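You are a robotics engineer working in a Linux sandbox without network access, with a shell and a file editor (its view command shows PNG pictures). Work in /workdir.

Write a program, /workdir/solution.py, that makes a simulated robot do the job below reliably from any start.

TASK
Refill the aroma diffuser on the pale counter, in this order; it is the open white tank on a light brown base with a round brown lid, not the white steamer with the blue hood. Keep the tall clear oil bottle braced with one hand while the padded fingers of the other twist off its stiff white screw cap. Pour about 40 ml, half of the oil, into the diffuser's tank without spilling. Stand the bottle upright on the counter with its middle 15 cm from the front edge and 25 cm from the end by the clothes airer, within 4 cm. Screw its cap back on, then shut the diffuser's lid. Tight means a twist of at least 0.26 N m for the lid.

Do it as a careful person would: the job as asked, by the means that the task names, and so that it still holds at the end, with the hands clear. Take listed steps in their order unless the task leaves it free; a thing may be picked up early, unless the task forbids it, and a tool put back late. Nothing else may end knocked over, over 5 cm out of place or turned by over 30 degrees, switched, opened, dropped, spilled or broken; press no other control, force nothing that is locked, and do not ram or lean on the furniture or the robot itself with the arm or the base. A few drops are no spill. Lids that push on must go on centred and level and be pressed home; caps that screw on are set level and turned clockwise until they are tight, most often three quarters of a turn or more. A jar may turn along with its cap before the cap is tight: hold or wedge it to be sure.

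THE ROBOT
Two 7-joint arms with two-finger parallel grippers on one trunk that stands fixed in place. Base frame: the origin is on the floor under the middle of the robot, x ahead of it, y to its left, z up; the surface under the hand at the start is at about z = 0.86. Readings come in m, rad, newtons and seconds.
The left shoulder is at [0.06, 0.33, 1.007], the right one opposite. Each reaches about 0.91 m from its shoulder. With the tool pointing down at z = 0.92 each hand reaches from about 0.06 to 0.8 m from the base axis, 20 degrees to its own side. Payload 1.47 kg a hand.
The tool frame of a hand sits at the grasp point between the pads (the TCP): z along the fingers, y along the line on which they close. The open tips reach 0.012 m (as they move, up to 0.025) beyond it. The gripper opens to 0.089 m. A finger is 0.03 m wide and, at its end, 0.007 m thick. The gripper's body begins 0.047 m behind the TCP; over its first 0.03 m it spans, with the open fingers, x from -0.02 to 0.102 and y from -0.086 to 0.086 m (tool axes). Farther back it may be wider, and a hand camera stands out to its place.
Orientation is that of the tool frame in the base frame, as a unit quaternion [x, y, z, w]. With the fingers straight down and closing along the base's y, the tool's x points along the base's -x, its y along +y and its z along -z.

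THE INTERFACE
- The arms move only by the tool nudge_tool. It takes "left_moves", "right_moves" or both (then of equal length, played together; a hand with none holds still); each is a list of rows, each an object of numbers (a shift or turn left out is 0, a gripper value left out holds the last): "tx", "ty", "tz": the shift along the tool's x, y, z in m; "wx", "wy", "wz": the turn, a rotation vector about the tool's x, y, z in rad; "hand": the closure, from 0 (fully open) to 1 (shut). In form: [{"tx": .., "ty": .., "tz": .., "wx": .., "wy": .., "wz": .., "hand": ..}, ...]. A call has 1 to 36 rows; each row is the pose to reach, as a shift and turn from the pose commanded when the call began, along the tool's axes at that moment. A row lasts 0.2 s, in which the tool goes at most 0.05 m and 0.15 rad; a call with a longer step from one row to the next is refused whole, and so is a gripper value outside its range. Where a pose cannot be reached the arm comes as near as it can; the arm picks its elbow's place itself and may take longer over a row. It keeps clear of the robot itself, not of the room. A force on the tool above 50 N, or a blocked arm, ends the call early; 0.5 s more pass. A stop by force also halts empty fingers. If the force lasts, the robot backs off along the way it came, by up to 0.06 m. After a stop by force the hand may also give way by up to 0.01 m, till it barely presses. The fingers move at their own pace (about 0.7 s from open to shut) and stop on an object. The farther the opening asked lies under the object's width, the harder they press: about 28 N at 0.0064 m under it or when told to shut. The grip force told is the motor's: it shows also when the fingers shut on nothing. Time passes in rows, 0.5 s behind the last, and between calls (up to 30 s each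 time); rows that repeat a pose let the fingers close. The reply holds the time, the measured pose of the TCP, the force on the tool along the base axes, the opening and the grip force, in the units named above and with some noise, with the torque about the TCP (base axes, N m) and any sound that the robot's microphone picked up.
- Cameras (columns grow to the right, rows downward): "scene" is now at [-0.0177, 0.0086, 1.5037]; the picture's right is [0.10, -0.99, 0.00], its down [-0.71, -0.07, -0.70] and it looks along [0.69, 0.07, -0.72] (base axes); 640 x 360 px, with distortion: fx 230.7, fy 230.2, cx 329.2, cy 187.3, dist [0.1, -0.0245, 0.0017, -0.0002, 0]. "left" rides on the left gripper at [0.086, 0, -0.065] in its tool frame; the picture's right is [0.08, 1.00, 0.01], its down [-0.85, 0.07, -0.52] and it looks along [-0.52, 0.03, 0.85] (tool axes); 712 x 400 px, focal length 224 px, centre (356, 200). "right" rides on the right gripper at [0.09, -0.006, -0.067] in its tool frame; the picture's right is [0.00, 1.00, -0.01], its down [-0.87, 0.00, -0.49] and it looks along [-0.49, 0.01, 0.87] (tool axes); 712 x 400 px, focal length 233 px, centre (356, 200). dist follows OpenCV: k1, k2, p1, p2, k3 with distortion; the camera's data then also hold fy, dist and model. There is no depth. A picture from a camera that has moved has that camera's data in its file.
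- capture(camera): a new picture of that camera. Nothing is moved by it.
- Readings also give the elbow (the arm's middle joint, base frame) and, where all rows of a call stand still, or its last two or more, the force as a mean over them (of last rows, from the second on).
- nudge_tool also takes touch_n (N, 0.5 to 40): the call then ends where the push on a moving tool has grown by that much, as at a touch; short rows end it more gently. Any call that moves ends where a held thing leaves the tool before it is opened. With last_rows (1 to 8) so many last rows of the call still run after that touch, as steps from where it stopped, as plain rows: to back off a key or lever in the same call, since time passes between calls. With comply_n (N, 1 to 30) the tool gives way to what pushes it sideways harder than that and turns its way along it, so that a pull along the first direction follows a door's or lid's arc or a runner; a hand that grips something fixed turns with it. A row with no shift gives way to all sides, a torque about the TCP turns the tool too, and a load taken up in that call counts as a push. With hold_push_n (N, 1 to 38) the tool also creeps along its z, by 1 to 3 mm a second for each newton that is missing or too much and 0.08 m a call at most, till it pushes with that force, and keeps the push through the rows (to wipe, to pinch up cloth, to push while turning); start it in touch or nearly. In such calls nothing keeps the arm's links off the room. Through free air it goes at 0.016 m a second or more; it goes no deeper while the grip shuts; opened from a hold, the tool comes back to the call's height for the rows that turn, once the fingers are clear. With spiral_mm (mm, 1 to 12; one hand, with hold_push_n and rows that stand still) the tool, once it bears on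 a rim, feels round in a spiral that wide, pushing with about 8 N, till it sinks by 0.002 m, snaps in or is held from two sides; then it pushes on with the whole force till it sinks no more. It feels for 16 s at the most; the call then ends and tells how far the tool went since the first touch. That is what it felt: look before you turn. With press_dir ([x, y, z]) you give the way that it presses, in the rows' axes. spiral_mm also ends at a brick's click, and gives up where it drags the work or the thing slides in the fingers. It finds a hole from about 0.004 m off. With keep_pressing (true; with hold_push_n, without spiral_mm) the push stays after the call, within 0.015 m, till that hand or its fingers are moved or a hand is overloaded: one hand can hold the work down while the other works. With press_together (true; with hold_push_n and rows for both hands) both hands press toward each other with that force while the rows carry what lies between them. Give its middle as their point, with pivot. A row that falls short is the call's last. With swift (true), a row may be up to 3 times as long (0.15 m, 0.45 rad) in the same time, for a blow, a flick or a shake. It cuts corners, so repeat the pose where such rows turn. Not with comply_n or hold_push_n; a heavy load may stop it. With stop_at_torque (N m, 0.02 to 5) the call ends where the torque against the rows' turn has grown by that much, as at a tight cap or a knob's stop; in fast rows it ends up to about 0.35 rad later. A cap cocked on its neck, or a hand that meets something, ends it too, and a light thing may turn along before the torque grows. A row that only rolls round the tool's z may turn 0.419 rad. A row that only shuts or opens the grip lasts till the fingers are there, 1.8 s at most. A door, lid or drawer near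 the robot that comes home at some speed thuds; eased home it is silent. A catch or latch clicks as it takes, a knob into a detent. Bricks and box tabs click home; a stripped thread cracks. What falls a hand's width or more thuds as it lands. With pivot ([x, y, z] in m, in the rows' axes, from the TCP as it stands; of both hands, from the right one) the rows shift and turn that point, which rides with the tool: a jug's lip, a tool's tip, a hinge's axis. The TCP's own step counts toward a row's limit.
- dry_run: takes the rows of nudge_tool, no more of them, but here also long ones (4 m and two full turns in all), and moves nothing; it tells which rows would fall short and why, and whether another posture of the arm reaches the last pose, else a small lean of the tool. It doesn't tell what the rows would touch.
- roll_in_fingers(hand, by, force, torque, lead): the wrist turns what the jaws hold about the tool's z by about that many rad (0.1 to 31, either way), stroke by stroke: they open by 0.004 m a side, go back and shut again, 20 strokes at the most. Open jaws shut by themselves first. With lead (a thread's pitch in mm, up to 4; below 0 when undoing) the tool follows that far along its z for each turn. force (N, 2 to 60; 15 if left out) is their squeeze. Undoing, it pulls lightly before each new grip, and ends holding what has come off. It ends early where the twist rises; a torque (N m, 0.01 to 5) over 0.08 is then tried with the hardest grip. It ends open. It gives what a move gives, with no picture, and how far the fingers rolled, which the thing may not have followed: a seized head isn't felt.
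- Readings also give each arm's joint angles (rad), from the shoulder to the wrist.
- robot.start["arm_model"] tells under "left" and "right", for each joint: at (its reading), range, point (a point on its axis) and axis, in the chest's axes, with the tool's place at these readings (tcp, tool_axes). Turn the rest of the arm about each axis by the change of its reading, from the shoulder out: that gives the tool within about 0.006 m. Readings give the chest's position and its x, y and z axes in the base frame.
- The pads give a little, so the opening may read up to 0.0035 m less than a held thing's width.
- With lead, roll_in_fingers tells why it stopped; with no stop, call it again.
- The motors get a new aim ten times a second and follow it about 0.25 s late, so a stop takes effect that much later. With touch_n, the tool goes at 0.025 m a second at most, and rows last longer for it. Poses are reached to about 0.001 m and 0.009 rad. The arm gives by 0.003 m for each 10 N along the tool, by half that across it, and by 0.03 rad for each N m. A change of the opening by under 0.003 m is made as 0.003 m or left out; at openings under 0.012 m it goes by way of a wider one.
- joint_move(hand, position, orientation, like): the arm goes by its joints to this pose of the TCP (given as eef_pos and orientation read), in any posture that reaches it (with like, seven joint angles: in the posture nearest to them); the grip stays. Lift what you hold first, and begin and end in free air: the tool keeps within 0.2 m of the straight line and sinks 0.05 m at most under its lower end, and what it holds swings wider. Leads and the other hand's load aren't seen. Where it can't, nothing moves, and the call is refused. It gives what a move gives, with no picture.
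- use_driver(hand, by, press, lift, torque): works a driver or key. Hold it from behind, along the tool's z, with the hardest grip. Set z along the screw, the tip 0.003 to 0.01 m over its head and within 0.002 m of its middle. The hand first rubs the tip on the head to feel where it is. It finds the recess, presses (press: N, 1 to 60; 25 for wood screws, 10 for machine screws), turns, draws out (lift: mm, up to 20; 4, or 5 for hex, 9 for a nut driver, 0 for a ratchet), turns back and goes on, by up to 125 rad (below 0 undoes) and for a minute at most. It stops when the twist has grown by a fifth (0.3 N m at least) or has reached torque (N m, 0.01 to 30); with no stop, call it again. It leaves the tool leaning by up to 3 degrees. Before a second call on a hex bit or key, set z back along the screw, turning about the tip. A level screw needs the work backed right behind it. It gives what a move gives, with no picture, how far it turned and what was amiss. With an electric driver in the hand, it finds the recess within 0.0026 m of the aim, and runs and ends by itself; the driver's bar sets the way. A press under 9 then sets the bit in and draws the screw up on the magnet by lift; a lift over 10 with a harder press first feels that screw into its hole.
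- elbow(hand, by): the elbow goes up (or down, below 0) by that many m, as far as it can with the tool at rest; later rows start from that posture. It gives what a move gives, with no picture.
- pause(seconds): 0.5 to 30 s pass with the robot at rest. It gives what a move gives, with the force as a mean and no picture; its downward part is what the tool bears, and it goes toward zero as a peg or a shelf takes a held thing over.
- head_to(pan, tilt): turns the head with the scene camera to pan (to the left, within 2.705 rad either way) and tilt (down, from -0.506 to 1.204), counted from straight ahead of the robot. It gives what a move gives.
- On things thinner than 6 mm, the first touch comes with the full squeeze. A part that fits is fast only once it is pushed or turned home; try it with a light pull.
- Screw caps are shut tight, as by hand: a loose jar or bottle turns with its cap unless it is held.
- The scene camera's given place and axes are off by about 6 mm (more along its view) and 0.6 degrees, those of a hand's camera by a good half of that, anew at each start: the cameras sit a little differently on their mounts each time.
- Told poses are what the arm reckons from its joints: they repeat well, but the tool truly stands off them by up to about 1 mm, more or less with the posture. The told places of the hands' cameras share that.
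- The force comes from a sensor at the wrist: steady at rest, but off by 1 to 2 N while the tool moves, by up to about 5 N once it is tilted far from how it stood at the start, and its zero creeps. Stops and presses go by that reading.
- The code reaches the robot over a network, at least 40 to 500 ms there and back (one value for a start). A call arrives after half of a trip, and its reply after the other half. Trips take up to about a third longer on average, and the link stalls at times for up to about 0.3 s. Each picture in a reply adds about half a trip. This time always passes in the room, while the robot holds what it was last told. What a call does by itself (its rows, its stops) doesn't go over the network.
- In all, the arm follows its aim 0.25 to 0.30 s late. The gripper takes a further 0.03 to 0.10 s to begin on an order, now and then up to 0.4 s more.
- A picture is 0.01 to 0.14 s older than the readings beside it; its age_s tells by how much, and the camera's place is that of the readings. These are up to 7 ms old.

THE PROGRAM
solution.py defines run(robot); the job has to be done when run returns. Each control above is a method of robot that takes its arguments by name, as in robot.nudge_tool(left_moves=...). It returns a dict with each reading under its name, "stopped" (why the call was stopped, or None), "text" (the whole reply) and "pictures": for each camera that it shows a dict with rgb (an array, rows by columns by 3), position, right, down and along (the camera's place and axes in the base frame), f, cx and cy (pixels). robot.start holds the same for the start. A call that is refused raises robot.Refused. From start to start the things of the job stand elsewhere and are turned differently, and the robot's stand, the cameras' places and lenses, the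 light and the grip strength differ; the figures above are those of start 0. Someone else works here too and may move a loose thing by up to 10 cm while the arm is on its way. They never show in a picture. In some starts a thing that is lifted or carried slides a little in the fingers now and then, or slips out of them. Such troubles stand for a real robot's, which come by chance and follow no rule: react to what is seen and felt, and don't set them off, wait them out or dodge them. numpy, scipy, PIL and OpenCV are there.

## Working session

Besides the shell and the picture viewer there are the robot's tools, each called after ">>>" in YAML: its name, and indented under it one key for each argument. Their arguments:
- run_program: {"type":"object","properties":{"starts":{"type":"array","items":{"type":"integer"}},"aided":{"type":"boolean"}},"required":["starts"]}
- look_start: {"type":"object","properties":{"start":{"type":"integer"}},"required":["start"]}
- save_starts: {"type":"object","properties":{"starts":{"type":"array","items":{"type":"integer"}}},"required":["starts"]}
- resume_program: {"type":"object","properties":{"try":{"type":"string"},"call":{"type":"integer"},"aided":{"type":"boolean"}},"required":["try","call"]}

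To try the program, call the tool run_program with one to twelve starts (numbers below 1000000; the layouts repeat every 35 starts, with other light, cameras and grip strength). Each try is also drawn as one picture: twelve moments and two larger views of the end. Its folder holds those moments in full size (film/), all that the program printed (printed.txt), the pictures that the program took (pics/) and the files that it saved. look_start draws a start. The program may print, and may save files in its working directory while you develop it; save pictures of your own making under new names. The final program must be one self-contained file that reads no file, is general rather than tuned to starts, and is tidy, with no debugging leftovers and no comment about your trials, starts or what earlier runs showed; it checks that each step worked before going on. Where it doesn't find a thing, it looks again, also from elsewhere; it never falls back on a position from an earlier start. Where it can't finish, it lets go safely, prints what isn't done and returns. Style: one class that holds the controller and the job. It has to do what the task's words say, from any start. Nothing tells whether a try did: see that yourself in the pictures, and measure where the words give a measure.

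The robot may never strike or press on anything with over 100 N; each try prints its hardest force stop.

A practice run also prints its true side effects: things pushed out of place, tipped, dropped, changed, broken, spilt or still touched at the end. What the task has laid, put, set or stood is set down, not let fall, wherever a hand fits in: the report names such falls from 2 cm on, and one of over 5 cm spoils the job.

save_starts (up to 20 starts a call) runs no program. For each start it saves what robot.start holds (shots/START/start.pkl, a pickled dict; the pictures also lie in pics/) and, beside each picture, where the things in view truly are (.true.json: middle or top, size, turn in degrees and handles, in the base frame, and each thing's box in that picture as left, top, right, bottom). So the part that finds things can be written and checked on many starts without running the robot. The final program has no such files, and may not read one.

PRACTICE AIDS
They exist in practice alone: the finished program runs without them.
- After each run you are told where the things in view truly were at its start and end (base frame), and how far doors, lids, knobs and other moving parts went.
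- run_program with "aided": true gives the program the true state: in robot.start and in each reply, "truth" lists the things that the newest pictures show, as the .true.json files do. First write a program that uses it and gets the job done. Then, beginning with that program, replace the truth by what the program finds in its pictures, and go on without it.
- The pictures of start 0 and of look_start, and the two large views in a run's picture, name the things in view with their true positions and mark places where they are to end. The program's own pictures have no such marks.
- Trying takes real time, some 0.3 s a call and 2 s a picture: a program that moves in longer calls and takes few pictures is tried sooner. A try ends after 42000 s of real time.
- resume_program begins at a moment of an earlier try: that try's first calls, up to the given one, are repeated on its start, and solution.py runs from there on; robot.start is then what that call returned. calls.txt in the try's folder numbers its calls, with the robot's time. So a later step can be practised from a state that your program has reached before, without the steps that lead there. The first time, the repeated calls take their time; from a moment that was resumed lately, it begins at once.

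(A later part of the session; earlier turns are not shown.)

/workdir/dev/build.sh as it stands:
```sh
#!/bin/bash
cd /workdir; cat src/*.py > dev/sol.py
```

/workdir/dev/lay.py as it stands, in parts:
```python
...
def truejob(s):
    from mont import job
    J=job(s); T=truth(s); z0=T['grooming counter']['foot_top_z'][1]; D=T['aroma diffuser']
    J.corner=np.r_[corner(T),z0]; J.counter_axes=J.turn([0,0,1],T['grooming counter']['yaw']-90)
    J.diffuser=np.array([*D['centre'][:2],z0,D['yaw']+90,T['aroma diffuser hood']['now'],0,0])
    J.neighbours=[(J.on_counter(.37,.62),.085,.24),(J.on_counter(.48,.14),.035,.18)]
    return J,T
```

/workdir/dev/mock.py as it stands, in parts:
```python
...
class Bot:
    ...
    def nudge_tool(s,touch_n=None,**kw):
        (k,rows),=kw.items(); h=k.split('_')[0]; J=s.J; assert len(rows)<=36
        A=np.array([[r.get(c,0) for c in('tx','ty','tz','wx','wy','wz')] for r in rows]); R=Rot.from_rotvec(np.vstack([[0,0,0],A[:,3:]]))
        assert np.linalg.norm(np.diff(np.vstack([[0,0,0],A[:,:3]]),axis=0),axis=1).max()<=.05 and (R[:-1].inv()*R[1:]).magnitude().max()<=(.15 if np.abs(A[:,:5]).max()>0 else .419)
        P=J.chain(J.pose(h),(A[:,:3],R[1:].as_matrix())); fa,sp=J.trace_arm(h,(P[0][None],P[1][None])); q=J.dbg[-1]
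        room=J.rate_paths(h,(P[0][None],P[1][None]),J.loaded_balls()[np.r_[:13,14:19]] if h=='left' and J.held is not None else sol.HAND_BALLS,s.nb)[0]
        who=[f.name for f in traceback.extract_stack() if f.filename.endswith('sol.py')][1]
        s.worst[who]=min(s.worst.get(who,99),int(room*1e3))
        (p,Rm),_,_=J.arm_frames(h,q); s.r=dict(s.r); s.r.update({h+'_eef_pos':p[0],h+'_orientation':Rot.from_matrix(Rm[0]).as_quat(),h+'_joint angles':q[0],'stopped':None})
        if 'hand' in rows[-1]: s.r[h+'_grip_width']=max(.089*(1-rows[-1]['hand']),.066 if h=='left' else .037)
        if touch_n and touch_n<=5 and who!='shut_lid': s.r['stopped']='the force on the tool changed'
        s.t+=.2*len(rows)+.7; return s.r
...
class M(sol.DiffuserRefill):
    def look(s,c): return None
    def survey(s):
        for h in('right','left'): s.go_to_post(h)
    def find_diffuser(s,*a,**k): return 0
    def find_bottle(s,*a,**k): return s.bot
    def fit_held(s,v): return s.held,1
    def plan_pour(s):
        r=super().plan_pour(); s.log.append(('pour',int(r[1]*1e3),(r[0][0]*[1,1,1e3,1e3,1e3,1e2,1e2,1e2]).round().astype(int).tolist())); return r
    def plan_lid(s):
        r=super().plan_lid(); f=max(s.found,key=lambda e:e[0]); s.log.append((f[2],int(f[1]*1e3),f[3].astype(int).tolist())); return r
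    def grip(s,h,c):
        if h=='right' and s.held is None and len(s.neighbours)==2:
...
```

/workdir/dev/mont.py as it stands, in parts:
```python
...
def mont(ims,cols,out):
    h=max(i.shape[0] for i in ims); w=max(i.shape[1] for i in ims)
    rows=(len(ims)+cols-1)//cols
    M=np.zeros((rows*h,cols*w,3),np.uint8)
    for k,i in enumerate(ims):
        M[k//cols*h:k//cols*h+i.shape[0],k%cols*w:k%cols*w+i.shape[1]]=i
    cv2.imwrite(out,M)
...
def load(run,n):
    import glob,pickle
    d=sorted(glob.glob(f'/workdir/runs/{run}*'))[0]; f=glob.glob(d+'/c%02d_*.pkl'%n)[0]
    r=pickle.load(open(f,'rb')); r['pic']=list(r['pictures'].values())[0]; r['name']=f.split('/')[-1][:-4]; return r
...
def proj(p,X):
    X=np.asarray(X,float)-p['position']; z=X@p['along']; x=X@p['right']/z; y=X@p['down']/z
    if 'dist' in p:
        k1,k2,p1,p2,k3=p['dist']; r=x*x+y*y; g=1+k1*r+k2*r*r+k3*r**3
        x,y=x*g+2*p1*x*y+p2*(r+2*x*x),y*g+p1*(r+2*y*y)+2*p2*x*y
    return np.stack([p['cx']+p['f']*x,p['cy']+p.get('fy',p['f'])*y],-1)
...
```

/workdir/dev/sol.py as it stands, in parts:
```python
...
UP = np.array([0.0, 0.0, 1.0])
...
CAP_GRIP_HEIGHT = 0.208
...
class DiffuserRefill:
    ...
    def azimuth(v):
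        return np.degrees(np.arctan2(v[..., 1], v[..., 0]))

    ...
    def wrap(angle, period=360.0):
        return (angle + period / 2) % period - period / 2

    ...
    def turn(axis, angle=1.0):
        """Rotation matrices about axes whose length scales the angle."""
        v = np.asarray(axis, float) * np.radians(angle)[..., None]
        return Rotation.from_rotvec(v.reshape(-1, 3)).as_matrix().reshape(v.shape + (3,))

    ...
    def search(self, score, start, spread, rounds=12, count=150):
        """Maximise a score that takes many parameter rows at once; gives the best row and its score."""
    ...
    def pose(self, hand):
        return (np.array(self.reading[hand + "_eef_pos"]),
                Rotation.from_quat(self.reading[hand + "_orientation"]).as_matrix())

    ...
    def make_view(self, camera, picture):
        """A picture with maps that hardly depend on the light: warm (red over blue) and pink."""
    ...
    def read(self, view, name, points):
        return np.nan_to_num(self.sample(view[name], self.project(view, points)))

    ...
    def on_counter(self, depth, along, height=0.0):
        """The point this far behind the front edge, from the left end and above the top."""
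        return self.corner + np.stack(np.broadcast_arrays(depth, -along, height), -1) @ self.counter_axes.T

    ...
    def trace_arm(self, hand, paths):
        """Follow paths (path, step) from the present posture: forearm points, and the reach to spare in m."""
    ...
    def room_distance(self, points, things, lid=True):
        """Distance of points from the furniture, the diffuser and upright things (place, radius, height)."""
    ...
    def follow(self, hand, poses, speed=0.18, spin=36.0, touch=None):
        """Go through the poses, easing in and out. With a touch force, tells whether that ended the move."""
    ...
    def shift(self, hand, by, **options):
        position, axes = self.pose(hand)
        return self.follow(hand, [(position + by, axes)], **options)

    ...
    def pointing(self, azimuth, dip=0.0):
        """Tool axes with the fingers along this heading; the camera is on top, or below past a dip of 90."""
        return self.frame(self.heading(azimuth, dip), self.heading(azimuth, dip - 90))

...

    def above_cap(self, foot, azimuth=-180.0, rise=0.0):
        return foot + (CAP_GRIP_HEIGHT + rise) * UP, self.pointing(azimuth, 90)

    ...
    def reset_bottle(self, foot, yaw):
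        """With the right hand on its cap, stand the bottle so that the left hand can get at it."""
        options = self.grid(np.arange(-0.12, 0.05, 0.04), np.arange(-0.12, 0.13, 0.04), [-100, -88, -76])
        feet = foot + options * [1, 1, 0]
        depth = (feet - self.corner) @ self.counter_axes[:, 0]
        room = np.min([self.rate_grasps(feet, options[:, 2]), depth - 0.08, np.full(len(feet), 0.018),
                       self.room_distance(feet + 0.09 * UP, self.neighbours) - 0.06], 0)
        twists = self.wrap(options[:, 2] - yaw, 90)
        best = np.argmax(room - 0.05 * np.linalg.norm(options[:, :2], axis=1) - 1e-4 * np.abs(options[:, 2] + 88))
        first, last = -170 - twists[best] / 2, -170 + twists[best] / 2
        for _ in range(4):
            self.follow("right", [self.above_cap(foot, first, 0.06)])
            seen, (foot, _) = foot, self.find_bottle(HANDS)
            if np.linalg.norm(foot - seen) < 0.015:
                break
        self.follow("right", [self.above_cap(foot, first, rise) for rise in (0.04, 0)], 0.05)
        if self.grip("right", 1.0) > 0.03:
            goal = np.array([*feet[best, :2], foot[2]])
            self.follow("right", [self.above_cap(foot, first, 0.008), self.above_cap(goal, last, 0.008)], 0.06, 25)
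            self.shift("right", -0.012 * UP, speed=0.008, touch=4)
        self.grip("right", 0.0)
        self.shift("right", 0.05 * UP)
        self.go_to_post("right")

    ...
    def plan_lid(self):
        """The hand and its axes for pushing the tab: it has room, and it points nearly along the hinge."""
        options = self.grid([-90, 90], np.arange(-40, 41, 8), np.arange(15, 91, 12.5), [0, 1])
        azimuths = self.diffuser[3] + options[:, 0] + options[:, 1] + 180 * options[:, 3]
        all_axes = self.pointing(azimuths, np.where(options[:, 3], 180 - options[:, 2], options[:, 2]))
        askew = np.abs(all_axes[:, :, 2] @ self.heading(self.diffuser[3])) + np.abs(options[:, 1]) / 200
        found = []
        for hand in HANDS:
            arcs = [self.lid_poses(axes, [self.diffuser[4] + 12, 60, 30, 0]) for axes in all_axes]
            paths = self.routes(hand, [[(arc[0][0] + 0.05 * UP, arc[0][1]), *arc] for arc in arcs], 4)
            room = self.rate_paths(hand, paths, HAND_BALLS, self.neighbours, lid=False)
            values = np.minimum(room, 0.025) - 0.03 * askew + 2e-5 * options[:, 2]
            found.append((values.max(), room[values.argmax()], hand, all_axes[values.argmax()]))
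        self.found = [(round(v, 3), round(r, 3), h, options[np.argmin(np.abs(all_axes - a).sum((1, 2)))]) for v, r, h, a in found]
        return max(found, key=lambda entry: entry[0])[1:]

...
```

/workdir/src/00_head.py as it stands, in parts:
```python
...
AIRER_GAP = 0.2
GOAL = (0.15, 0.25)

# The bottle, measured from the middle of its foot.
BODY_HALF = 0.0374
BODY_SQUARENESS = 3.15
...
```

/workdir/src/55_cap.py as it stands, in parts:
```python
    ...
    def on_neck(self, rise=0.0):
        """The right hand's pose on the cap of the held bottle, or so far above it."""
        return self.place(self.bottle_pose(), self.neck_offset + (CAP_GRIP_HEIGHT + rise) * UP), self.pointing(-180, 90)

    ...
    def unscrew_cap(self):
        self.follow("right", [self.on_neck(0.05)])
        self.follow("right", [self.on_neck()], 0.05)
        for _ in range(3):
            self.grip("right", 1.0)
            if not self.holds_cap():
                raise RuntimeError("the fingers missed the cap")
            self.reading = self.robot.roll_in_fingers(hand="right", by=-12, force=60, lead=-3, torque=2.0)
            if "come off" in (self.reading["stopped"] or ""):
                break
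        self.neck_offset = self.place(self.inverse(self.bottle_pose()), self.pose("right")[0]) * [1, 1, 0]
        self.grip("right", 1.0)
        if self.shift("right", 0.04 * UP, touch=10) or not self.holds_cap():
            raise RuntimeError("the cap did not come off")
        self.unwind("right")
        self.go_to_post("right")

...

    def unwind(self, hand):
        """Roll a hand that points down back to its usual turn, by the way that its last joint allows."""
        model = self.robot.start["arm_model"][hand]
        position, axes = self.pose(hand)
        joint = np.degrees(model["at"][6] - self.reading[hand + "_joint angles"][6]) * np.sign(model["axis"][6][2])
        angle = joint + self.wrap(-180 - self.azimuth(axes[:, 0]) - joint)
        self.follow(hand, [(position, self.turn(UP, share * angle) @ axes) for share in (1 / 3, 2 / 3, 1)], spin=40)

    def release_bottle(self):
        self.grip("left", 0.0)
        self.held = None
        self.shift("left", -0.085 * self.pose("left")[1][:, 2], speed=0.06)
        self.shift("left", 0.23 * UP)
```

```bash
cd /workdir && cat > dev/ed.py <<'E'
import glob
def sub(old,new,count=1):
    hits=[f for f in sorted(glob.glob('/workdir/src/*.py')) if old in open(f).read()]
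    n=sum(open(f).read().count(old) for f in hits)
    assert n==count or (count==0 and n),(n,old[:70])
    for f in hits: s=open(f).read(); open(f,'w').write(s.replace(old,new))
def method(name,new):
    import re
    for f in sorted(glob.glob('/workdir/src/*.py')):
        s=open(f).read(); m=re.search(r'^(    @\w+\n)?    def %s\(.*?(?=^    (@|def |# ---)|^\ndef |\Z)'%name,s,re.S|re.M)
        if m: open(f,'w').write(s[:m.start()]+(new.strip('\n')+'\n\n' if new else '')+s[m.end():]); return
    assert 0,name
E
cd dev && python - <<'E'
from ed import *
method('go_to_post','''
    def unwind(self, hand):
        """Roll a hand that points down to its usual turn, by the way that its last joint allows."""
        position, axes = self.pose(hand)
        sense = np.sign(self.robot.start["arm_model"][hand]["axis"][6][2])
        centring = -sense * np.degrees(self.reading[hand + "_joint angles"][6])
        angle = centring + self.wrap(USUAL_AZIMUTH[hand] - self.azimuth(axes[:, 0]) - centring)
        return [(position, self.turn(UP, share * angle) @ axes) for share in (1 / 3, 2 / 3, 1)]

    def go_to_post(self, hand):
        """Take a hand to its waiting place, from which its camera overlooks the work."""
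        depth, along, height, dip = POSTS[hand]
        rolls = self.unwind(hand) if self.pose(hand)[1][2, 2] < -0.98 else []
        self.follow(hand, [*rolls, (self.on_counter(depth, along, height), self.pointing(USUAL_AZIMUTH[hand], dip))])
''')
import re
f='/workdir/src/55_cap.py'; s=open(f).read(); a=s.index('    def unwind'); b=s.index('    def release_bottle'); open(f,'w').write(s[:a]+s[b:])
sub('        self.unwind("right")\n','',2)
sub('self.pointing(-180, 90)','self.pointing(USUAL_AZIMUTH["right"], 90)')
sub('azimuth=-180.0, rise=0.0):\n        return foot + (CAP_GRIP_HEIGHT + rise) * UP, self.pointing(azimuth, 90)','twist=0.0, rise=0.0):\n        return foot + (CAP_GRIP_HEIGHT + rise) * UP, self.pointing(USUAL_AZIMUTH["right"] + twist, 90)')
sub('-170 - twists[best] / 2, -170 + twists[best] / 2','-twists[best] / 2, twists[best] / 2')
sub('GOAL = (0.15, 0.25)\n','''GOAL = (0.15, 0.25)
POSTS = {"left": (0.17, 0.15, 0.25, 10), "right": (0.17, 0.64, 0.31, 22)}
USUAL_AZIMUTH = {"left": -85.0, "right": 70.0}
''')
sub("np.arange(15, 91, 12.5), [0, 1])","np.arange(10, 91, 10), [0])")
sub('''        self.shift("left", 0.23 * UP)
''','''        self.go_to_post("left")
''')
E
./build.sh; python mock.py | cut -c1-200
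```

```text
0 202 [56, 18, 59, 21, -27, -27, 24] [('reset',[-4.0,-0.0],-34),('pour',21,[-13,-90,42,0,12,0,0,0]),('right',38,[90,0,40,0])]
1 182 [14, 14, 59, 14, 1, 0, 7] [('pour',21,[-7,-90,42,0,12,0,0,0]),('left',11,[-90,40,50,0])]
2 202 [40, 16, 59, 20, 1, 0, 24] [('reset',[-0.0,-12.0],-12),('pour',20,[-13,-90,45,0,12,0,0,0]),('left',25,[-90,0,20,0])]
4 203 [48, 14, 59, 21, 0, -19, 21] [('reset',[-4.0,-4.0],-35),('pour',22,[-21,-90,42,0,12,0,0,0]),('left',29,[90,0,60,0])]
5 201 [56, 17, 59, 18, 1, 1, 3] [('reset',[-4.0,4.0],15),('pour',20,[-21,-90,45,0,12,0,0,0]),('left',30,[-90,40,50,0])]
6 179 [50, 18, 59, 21, -22, -22, -220] [('pour',22,[-11,-90,42,0,12,0,0,0]),('right',29,[90,16,50,0]),'therighthanddidnotgetwhereitshould']
7 183 [59, 18, 59, 15, 1, 1, -3] [('pour',15,[10,-39,100,0,13,0,0,0]),('right',8,[-90,-32,60,0])]
8 205 [33, 11, 59, 21, -29, -30, 7] [('reset',[-0.0,-4.0],-39),('pour',20,[37,-19,42,0,12,0,0,0]),('right',17,[-90,0,40,0])]
9 202 [13, 7, 6, 20, 1, -1, 11] [('reset',[-12.0,12.0],-4),('pour',20,[-47,89,45,0,12,0,0,0]),('right',26,[90,16,50,0])]
10 456 [11, 1, 0, 20, -13, -19, 18] [('reset',[-12.0,12.0],-22),('reset',[-4.0,0.0],0),('reset',[-0.0,0.0],0),('reset',[-0.0,0.0],0),('reset',[-0.0,0.0],0),('reset',[-0.0,-0.0],0),('reset',[0.0,0.0],0
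11 183 [57, 19, 59, 21, -2, -9, 1] [('pour',21,[3,0,42,0,12,0,0,0]),('right',22,[-90,0,60,0])]
12 202 [6, 12, 59, 21, 0, 0, -7] [('reset',[-0.0,-12.0],43),('pour',21,[0,-90,42,0,12,0,0,0]),('left',38,[-90,0,30,0])]
13 201 [56, 18, 33, 20, -11, -11, 25] [('reset',[-12.0,4.0],38),('pour',20,[-37,-90,45,0,12,0,0,0]),('left',33,[-90,0,20,0])]
14 201 [56, 18, 59, 21, 1, -13, 19] [('reset',[-8.0,-4.0],1),('pour',21,[-30,-90,42,0,12,0,0,0]),('right',22,[90,16,20,0])]
15 201 [59, 17, 59, 19, 0, 0, 41] [('reset',[-0.0,0.0],21),('pour',21,[-13,-90,42,0,12,0,0,0]),('right',24,[90,-8,50,0])]
16 201 [21, 18, 59, 21, -36, -36, 1] [('reset',[-4.0,-4.0],24),('pour',21,[-2,-90,42,0,12,0,0,0]),('left',18,[-90,8,20,0])]
17 201 [56, 18, 36, 21, 0, -4, 29] [('reset',[-0.0,-0.0],18),('pour',22,[-9,-90,42,0,12,0,0,0]),('left',30,[-90,40,10,0])]
18 442 [23, -349] [('reset',[-8.0,12.0],-25),('reset',[-0.0,-0.0],0),('reset',[-4.0,0.0],0),('reset',[-4.0,-4.0],-12),('reset',[4.0,-0.0],0),('reset',[4.0,-0.0],12),('reset',[4.0,4.0],0),('reset',[-0.
19 182 [59, 16, 59, 18, 1, 0, 22] [('pour',21,[-13,-90,42,0,12,0,0,0]),('right',23,[90,-16,30,0])]
20 178 [59, 15, 59, 16, 1, 1, -179] [('pour',22,[-18,-90,42,0,12,0,0,0]),('right',50,[90,0,60,0]),'therighthanddidnotgetwhereitshould']
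21 447 [41, -5] [('reset',[-12.0,12.0],34),('reset',[-0.0,-0.0],0),('reset',[0.0,-0.0],0),('reset',[0.0,0.0],0),('reset',[0.0,-0.0],0),('reset',[0.0,0.0],0),('reset',[0.0,0.0],0),('reset',[0.0,-0.0],0
22 201 [7, -1, -3, 20, 1, -23, -3] [('reset',[-8.0,8.0],14),('pour',20,[-14,-90,45,0,12,0,0,0]),('left',21,[-90,-16,30,0])]
24 445 [4, -67] [('reset',[-12.0,12.0],-10),('reset',[-4.0,4.0],0),('reset',[-0.0,-0.0],0),('reset',[0.0,-0.0],0),('reset',[0.0,-0.0],0),('reset',[0.0,-0.0],0),('reset',[-0.0,-0.0],0),('reset',[-0.0,-
26 204 [54, 18, 59, 17, -45, -45, 19] [('reset',[4.0,8.0],-25),('pour',22,[13,-90,42,0,12,0,0,0]),('right',19,[90,-8,40,0])]
27 177 [28, 18, 59, 20, 1, -42] [('reset',[0.0,4.0],21),('pour',20,[-9,-90,45,0,12,0,0,0]),('left',-26,[-90,-24,10,0]),'thelidisoutofreach']
28 457 [-6, -16] [('reset',[-12.0,12.0],5),('reset',[-4.0,0.0],0),('reset',[-0.0,0.0],0),('reset',[0.0,-0.0],0),('reset',[-0.0,-0.0],0),('reset',[0.0,0.0],0),('reset',[0.0,-0.0],0),('reset',[-0.0,0.0]
29 185 [56, 18, 59, 21, -11, -11, 25] [('pour',20,[39,-11,42,0,12,0,0,0]),('right',34,[-90,-8,40,0])]
30 158 [56, 18, 59, 15, -22, -22] [('pour',20,[-4,-53,93,0,12,0,-1,0]),('right',-9,[-90,-8,50,0]),'thelidisoutofreach']
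31 201 [27, 18, 59, 20, 1, 1, 28] [('reset',[0.0,4.0],-17),('pour',20,[-11,-90,42,0,12,0,0,0]),('right',37,[90,0,50,0])]
32 202 [43, 18, 54, 19, -37, -37, -294] [('reset',[0.0,0.0],-35),('pour',19,[-8,-90,44,0,12,0,0,0]),('left',12,[-90,-16,10,0]),'thelefthanddidnotgetwhereitshould']
33 197 [18, 18, 46, 21, -7, -7, -20] [('reset',[-8.0,8.0],-12),('pour',21,[-48,0,42,0,12,0,2,3]),('left',46,[90,0,60,0])]
34 175 [55, 18, 59, 17, 0, 0] [('reset',[0.0,0.0],-24),('pour',17,[-46,35,100,0,13,0,0,2]),('left',-17,[90,8,20,0]),'thelidisoutofreach']
```

```bash
cd /workdir/dev && python - <<'E'
s=open('mock.py').read()
s=s.replace("        s.worst[who]=min(s.worst.get(who,99),int(room*1e3))\n","        s.worst[who]=min(s.worst.get(who,99),int(room*1e3))\n        if room<-.002 and os.environ.get('V'): print('   ',who,h,int(room*1e3),J.why())\n")
s=s.replace("    def look(s,c): return None\n","""    def look(s,c): return None
    def rate_paths(s,*a,**k):
        r=super().rate_paths(*a,**k); s.last=(a,k,r)
        if os.environ.get('V') and len(r)>1 and r.max()<.01 and 'plan_pour' not in [f.name for f in traceback.extract_stack()]: print('  plan',a[0],len(r),int(r.max()*1e3),s.why())
        return r
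    def why(s):
        (h,P,balls,things),k,r=s.last; i=r.argmax(); P=(P[0][i:i+1],P[1][i:i+1]); fa,sp=s.trace_arm(h,P); f=k.get('first',0)
        c=np.concatenate([P[0][:,:,None]+balls[:,:3]@P[1].swapaxes(2,3),fa],2)[0,f:]; d=s.room_distance(c,things,k.get('lid',True))-np.r_[balls[:,3],.048,.048,.052,.06,.075,.048,.048]
        if sp[0,f:].min()<d.min(): j=sp[0,f:].argmin(); return 'spare',int(j),len(c),s.dbg[f:][j][0]
        j,b=np.unravel_index(d.argmin(),d.shape); return 'ball',int(b if b<len(balls) else b-len(balls)+100),int(j),(c[j,b]-s.corner)@s.counter_axes,s.dbg[f:][j][0]
""")
open('mock.py','w').write(s)
E
for s in 0 10 28 26 16 27 30 34 6 32; do V=1 python mock.py $s | cut -c1-200 | uniq -w 22 | head -4 | sed 's/array//g' | tr -s ' '; echo; done
```

```text
 plan left 5 -28 ('ball', 4, 6, ([ 0.43, -0.12, 0.09]), ([ 0.76, 0.96, -0.82, 1.55, 1.77, 2.28, -2.37]))
 stand_bottle left -11 ('ball', 103, 8, ([-0.04, 0.17, 0.28]), ([ 1.66, -0.92, -1.59, 2.76, 1.27, 0.69, -2.69]))
 screw_cap_on left -27 ('ball', 103, 0, ([-0.02, 0.18, 0.26]), ([ 1.75, -0.95, -1.73, 2.74, 1.24, 0.68, -2.77]))
0 202 [56, 18, 59, 21, -27, -27, 24] [('reset',[-4.0,-0.0],-34),('pour',21,[-13,-90,42,0,12,0,0,0]),('right',38,[90,0,40,0])]

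 plan left 5 -73 ('spare', 5, 12, ([ 2.28, -2.02, -1.67, 2.9 , -0.06, -1.24, -2.04]))
 plan left 105 -4 ('ball', 103, 11, ([-0.05, 0.19, 0.12]), ([ 1.63, -1.65, -1.73, 2.87, 0.58, -0.05, -2.32]))
 plan left 5 1 ('ball', 103, 11, ([-0.06, 0.18, 0.1 ]), ([ 1.62, -1.75, -1.74, 2.91, 0.57, -0.19, -2.36]))
 plan right 5 4 ('ball', 106, 0, ([-0.07, -0.37, 0.49]), ([ 0.8 , 0.07, 0.15, 1.53, -0.01, 1.54, -0.26]))

 go_to_post left -6 ('ball', 106, 24, ([0.02, 0.16, 0.26]), ([ 1.08, -1.06, -0.85, 2.64, 0.57, 0.77, -1.48]))
 plan left 5 -136 ('ball', 104, 8, ([0.06, 0.28, 0.09]), ([ 2.05, -1.78, -1.61, 2.51, 0.73, -0.19, -2.46]))
 plan left 105 -59 ('ball', 103, 11, ([-0. , 0.25, 0.1 ]), ([ 1.7 , -1.71, -1.72, 2.87, 0.58, -0.14, -2.34]))
 plan left 5 -49 ('ball', 103, 11, ([-0.01, 0.23, 0.05]), ([ 1.7 , -1.94, -1.77, 2.94, 0.52, -0.45, -2.41]))

 plan left 5 -18 ('ball', 104, 11, ([-0.1 , -0.13, 0.38]), ([ 1.36, 0.48, -0.57, 2.17, 2.81, 1.12, -2.73]))
 stand_bottle left -30 ('ball', 103, 8, ([-0.03, 0.19, 0.27]), ([ 1.85, -0.94, -1.59, 2.67, 1.42, 0.6 , -2.76]))
 screw_cap_on left -45 ('ball', 103, 1, ([-0.01, 0.19, 0.25]), ([ 1.93, -0.98, -1.71, 2.65, 1.41, 0.61, -2.84]))
 plan left 198 -20 ('ball', 106, 18, ([ 0.19, -0.19, 0.22]), ([ 1.16, 0.72, -0.92, 1.56, 2.19, 0.5 , -1.78]))

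 plan left 5 -20 ('ball', 104, 5, ([0.02, 0.15, 0.34]), ([ 2.28, -0.76, -2.11, 2.06, 0.99, 1.23, -2.33]))
 stand_bottle left -21 ('ball', 103, 8, ([-0.04, 0.19, 0.26]), ([ 1.66, -1.05, -1.61, 2.76, 1.15, 0.58, -2.62]))
 screw_cap_on left -36 ('ball', 103, 0, ([-0.02, 0.19, 0.24]), ([ 1.73, -1.08, -1.74, 2.73, 1.12, 0.57, -2.7 ]))
16 201 [21, 18, 59, 21, -36, -36, 1] [('reset',[-4.0,-4.0],24),('pour',21,[-2,-90,42,0,12,0,0,0]),('left',18,[-90,8,20,0])]

 plan left 5 9 ('ball', 9, 10, ([ 0.33, -0.39, 0.07]), ([ 1. , 0.73, -0.6 , 1.85, 2.07, 1.65, -2.4 ]))
 screw_cap_on left -42 ('ball', 104, 7, ([-0.21, -0.13, 0.39]), ([ 1.97, 0.65, -2.31, 2.47, 1.66, 2.02, -2.1 ]))
 plan left 198 -25 ('ball', 106, 19, ([ 0.16, -0.18, 0.18]), ([ 1.16, 0.81, -0.95, 1.61, 2.18, 1.39, -2.02]))
 plan right 198 -79 ('ball', 2, 19, ([ 0.4 , -0.58, 0.19]), ([ 2.07, -0.68, -1.99, 1.83, 0.71, 1.07, -1.92]))

 stand_bottle left -9 ('ball', 103, 8, ([-0.03, 0.16, 0.3 ]), ([ 1.85, -0.77, -1.65, 2.66, 1.37, 0.82, -2.71]))
 screw_cap_on left -22 ('ball', 104, 0, ([-0.05, 0.22, 0.34]), ([ 1.96, -0.82, -1.79, 2.64, 1.35, 0.8 , -2.79]))
 plan left 198 -34 ('ball', 102, 16, ([ 0.14, -0.31, 0.22]), ([ 1.16, 1.18, -0.88, 0.86, 1.15, 0.16, -0.35]))
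 plan right 198 0 ('ball', 6, 19, ([ 0.57, -0.51, 0.26]), ([ 0.74, 0.58, -1.01, 1.53, 1.01, 1.07, -1.2 ]))

 plan left 5 1 ('spare', 11, 12, ([ 2.37, -0.62, -1.97, 2.4 , 2.05, 0.85, -3.05]))
 plan left 198 -4 ('ball', 3, 19, ([ 0.44, -0.18, 0.21]), ([ 0.6 , 0.76, -0.48, 1.31, 1.97, 0.5 , -1.82]))
 plan right 198 -515 ('spare', 19, 20, ([-2.2 , -1.29, 2.06, 0.59, 0.1 , 0.95, 1.19]))
34 175 [55, 18, 59, 17, 0, 0] [('reset',[0.0,0.0],-24),('pour',17,[-46,35,100,0,13,0,0,2]),('left',-17,[90,8,20,0]),'thelidisoutofreach']

 stand_bottle left -7 ('ball', 103, 8, ([-0.05, 0.19, 0.24]), ([ 1.52, -1.1 , -1.6 , 2.82, 0.97, 0.58, -2.49]))
 screw_cap_on left -22 ('ball', 103, 1, ([-0.04, 0.19, 0.23]), ([ 1.59, -1.13, -1.73, 2.79, 0.94, 0.56, -2.57]))
 shut_lid right -220 ('spare', 7, 9, ([ 0.69, 0.81, 0.19, 0.47, -0.66, 1.36, 0.82]))
6 179 [50, 18, 59, 21, -22, -22, -220] [('pour',22,[-11,-90,42,0,12,0,0,0]),('right',29,[90,16,50,0]),'therighthanddidnotgetwhereitshould']

 plan left 5 3 ('ball', 104, 11, ([-0.09, -0.15, 0.39]), ([ 1.29, 0.42, -0.59, 2.28, 2.88, 1.13, -2.79]))
 stand_bottle left -24 ('ball', 103, 8, ([-0.03, 0.18, 0.26]), ([ 1.57, -0.99, -1.61, 2.72, 1.03, 0.69, -2.5 ]))
 screw_cap_on left -37 ('ball', 103, 0, ([-0.02, 0.18, 0.24]), ([ 1.65, -1.02, -1.73, 2.7 , 1.01, 0.68, -2.58]))
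 plan right 198 -145 ('spare', 3, 20, ([ 1.16, 1.22, -1.5 , 0.83, 0.66, 0.64, 0.63]))
```

```bash
cd /workdir/dev && rm -f ../view/a.jpg && python -c "
from mont import *; from lay import *
J,T=truejob(0); ims=[]
for c,p in (('scene',J.robot.start['pictures']['scene']),('left',J.robot.start['pictures']['left'])):
    v=J.make_view(c,p); im=p['rgb'][:,:,::-1].copy()
    for u,col in((-.15,(0,0,255)),(-.3,(0,160,0))):
        for h in(0,.3):
            cv2.polylines(im,[proj(v,J.on_counter(np.linspace(.1,.6,9),u,h)).astype(np.int32)],False,col,1)
    ims.append(im)
mont(ims,2,'/workdir/view/a.jpg')
for n in range(1,7):
    r=load('003',n); print([(t['name'],t.get('centre'),t.get('size'),t.get('yaw')) for t in r['truth'] if 'air' in t['name']])
"
```

```text
[]
[]
[]
[]
[]
[]
```

View /workdir/view/a.jpg

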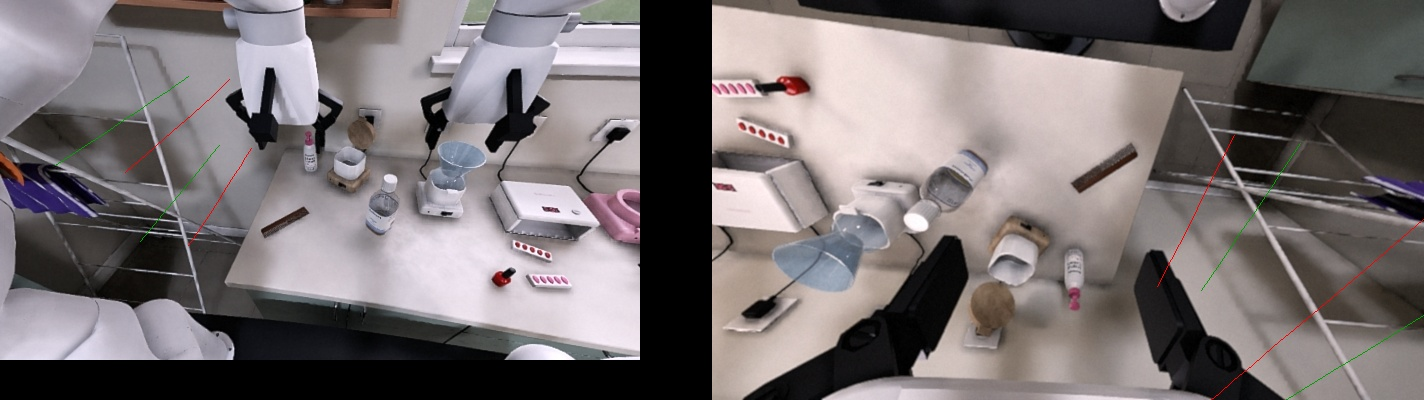

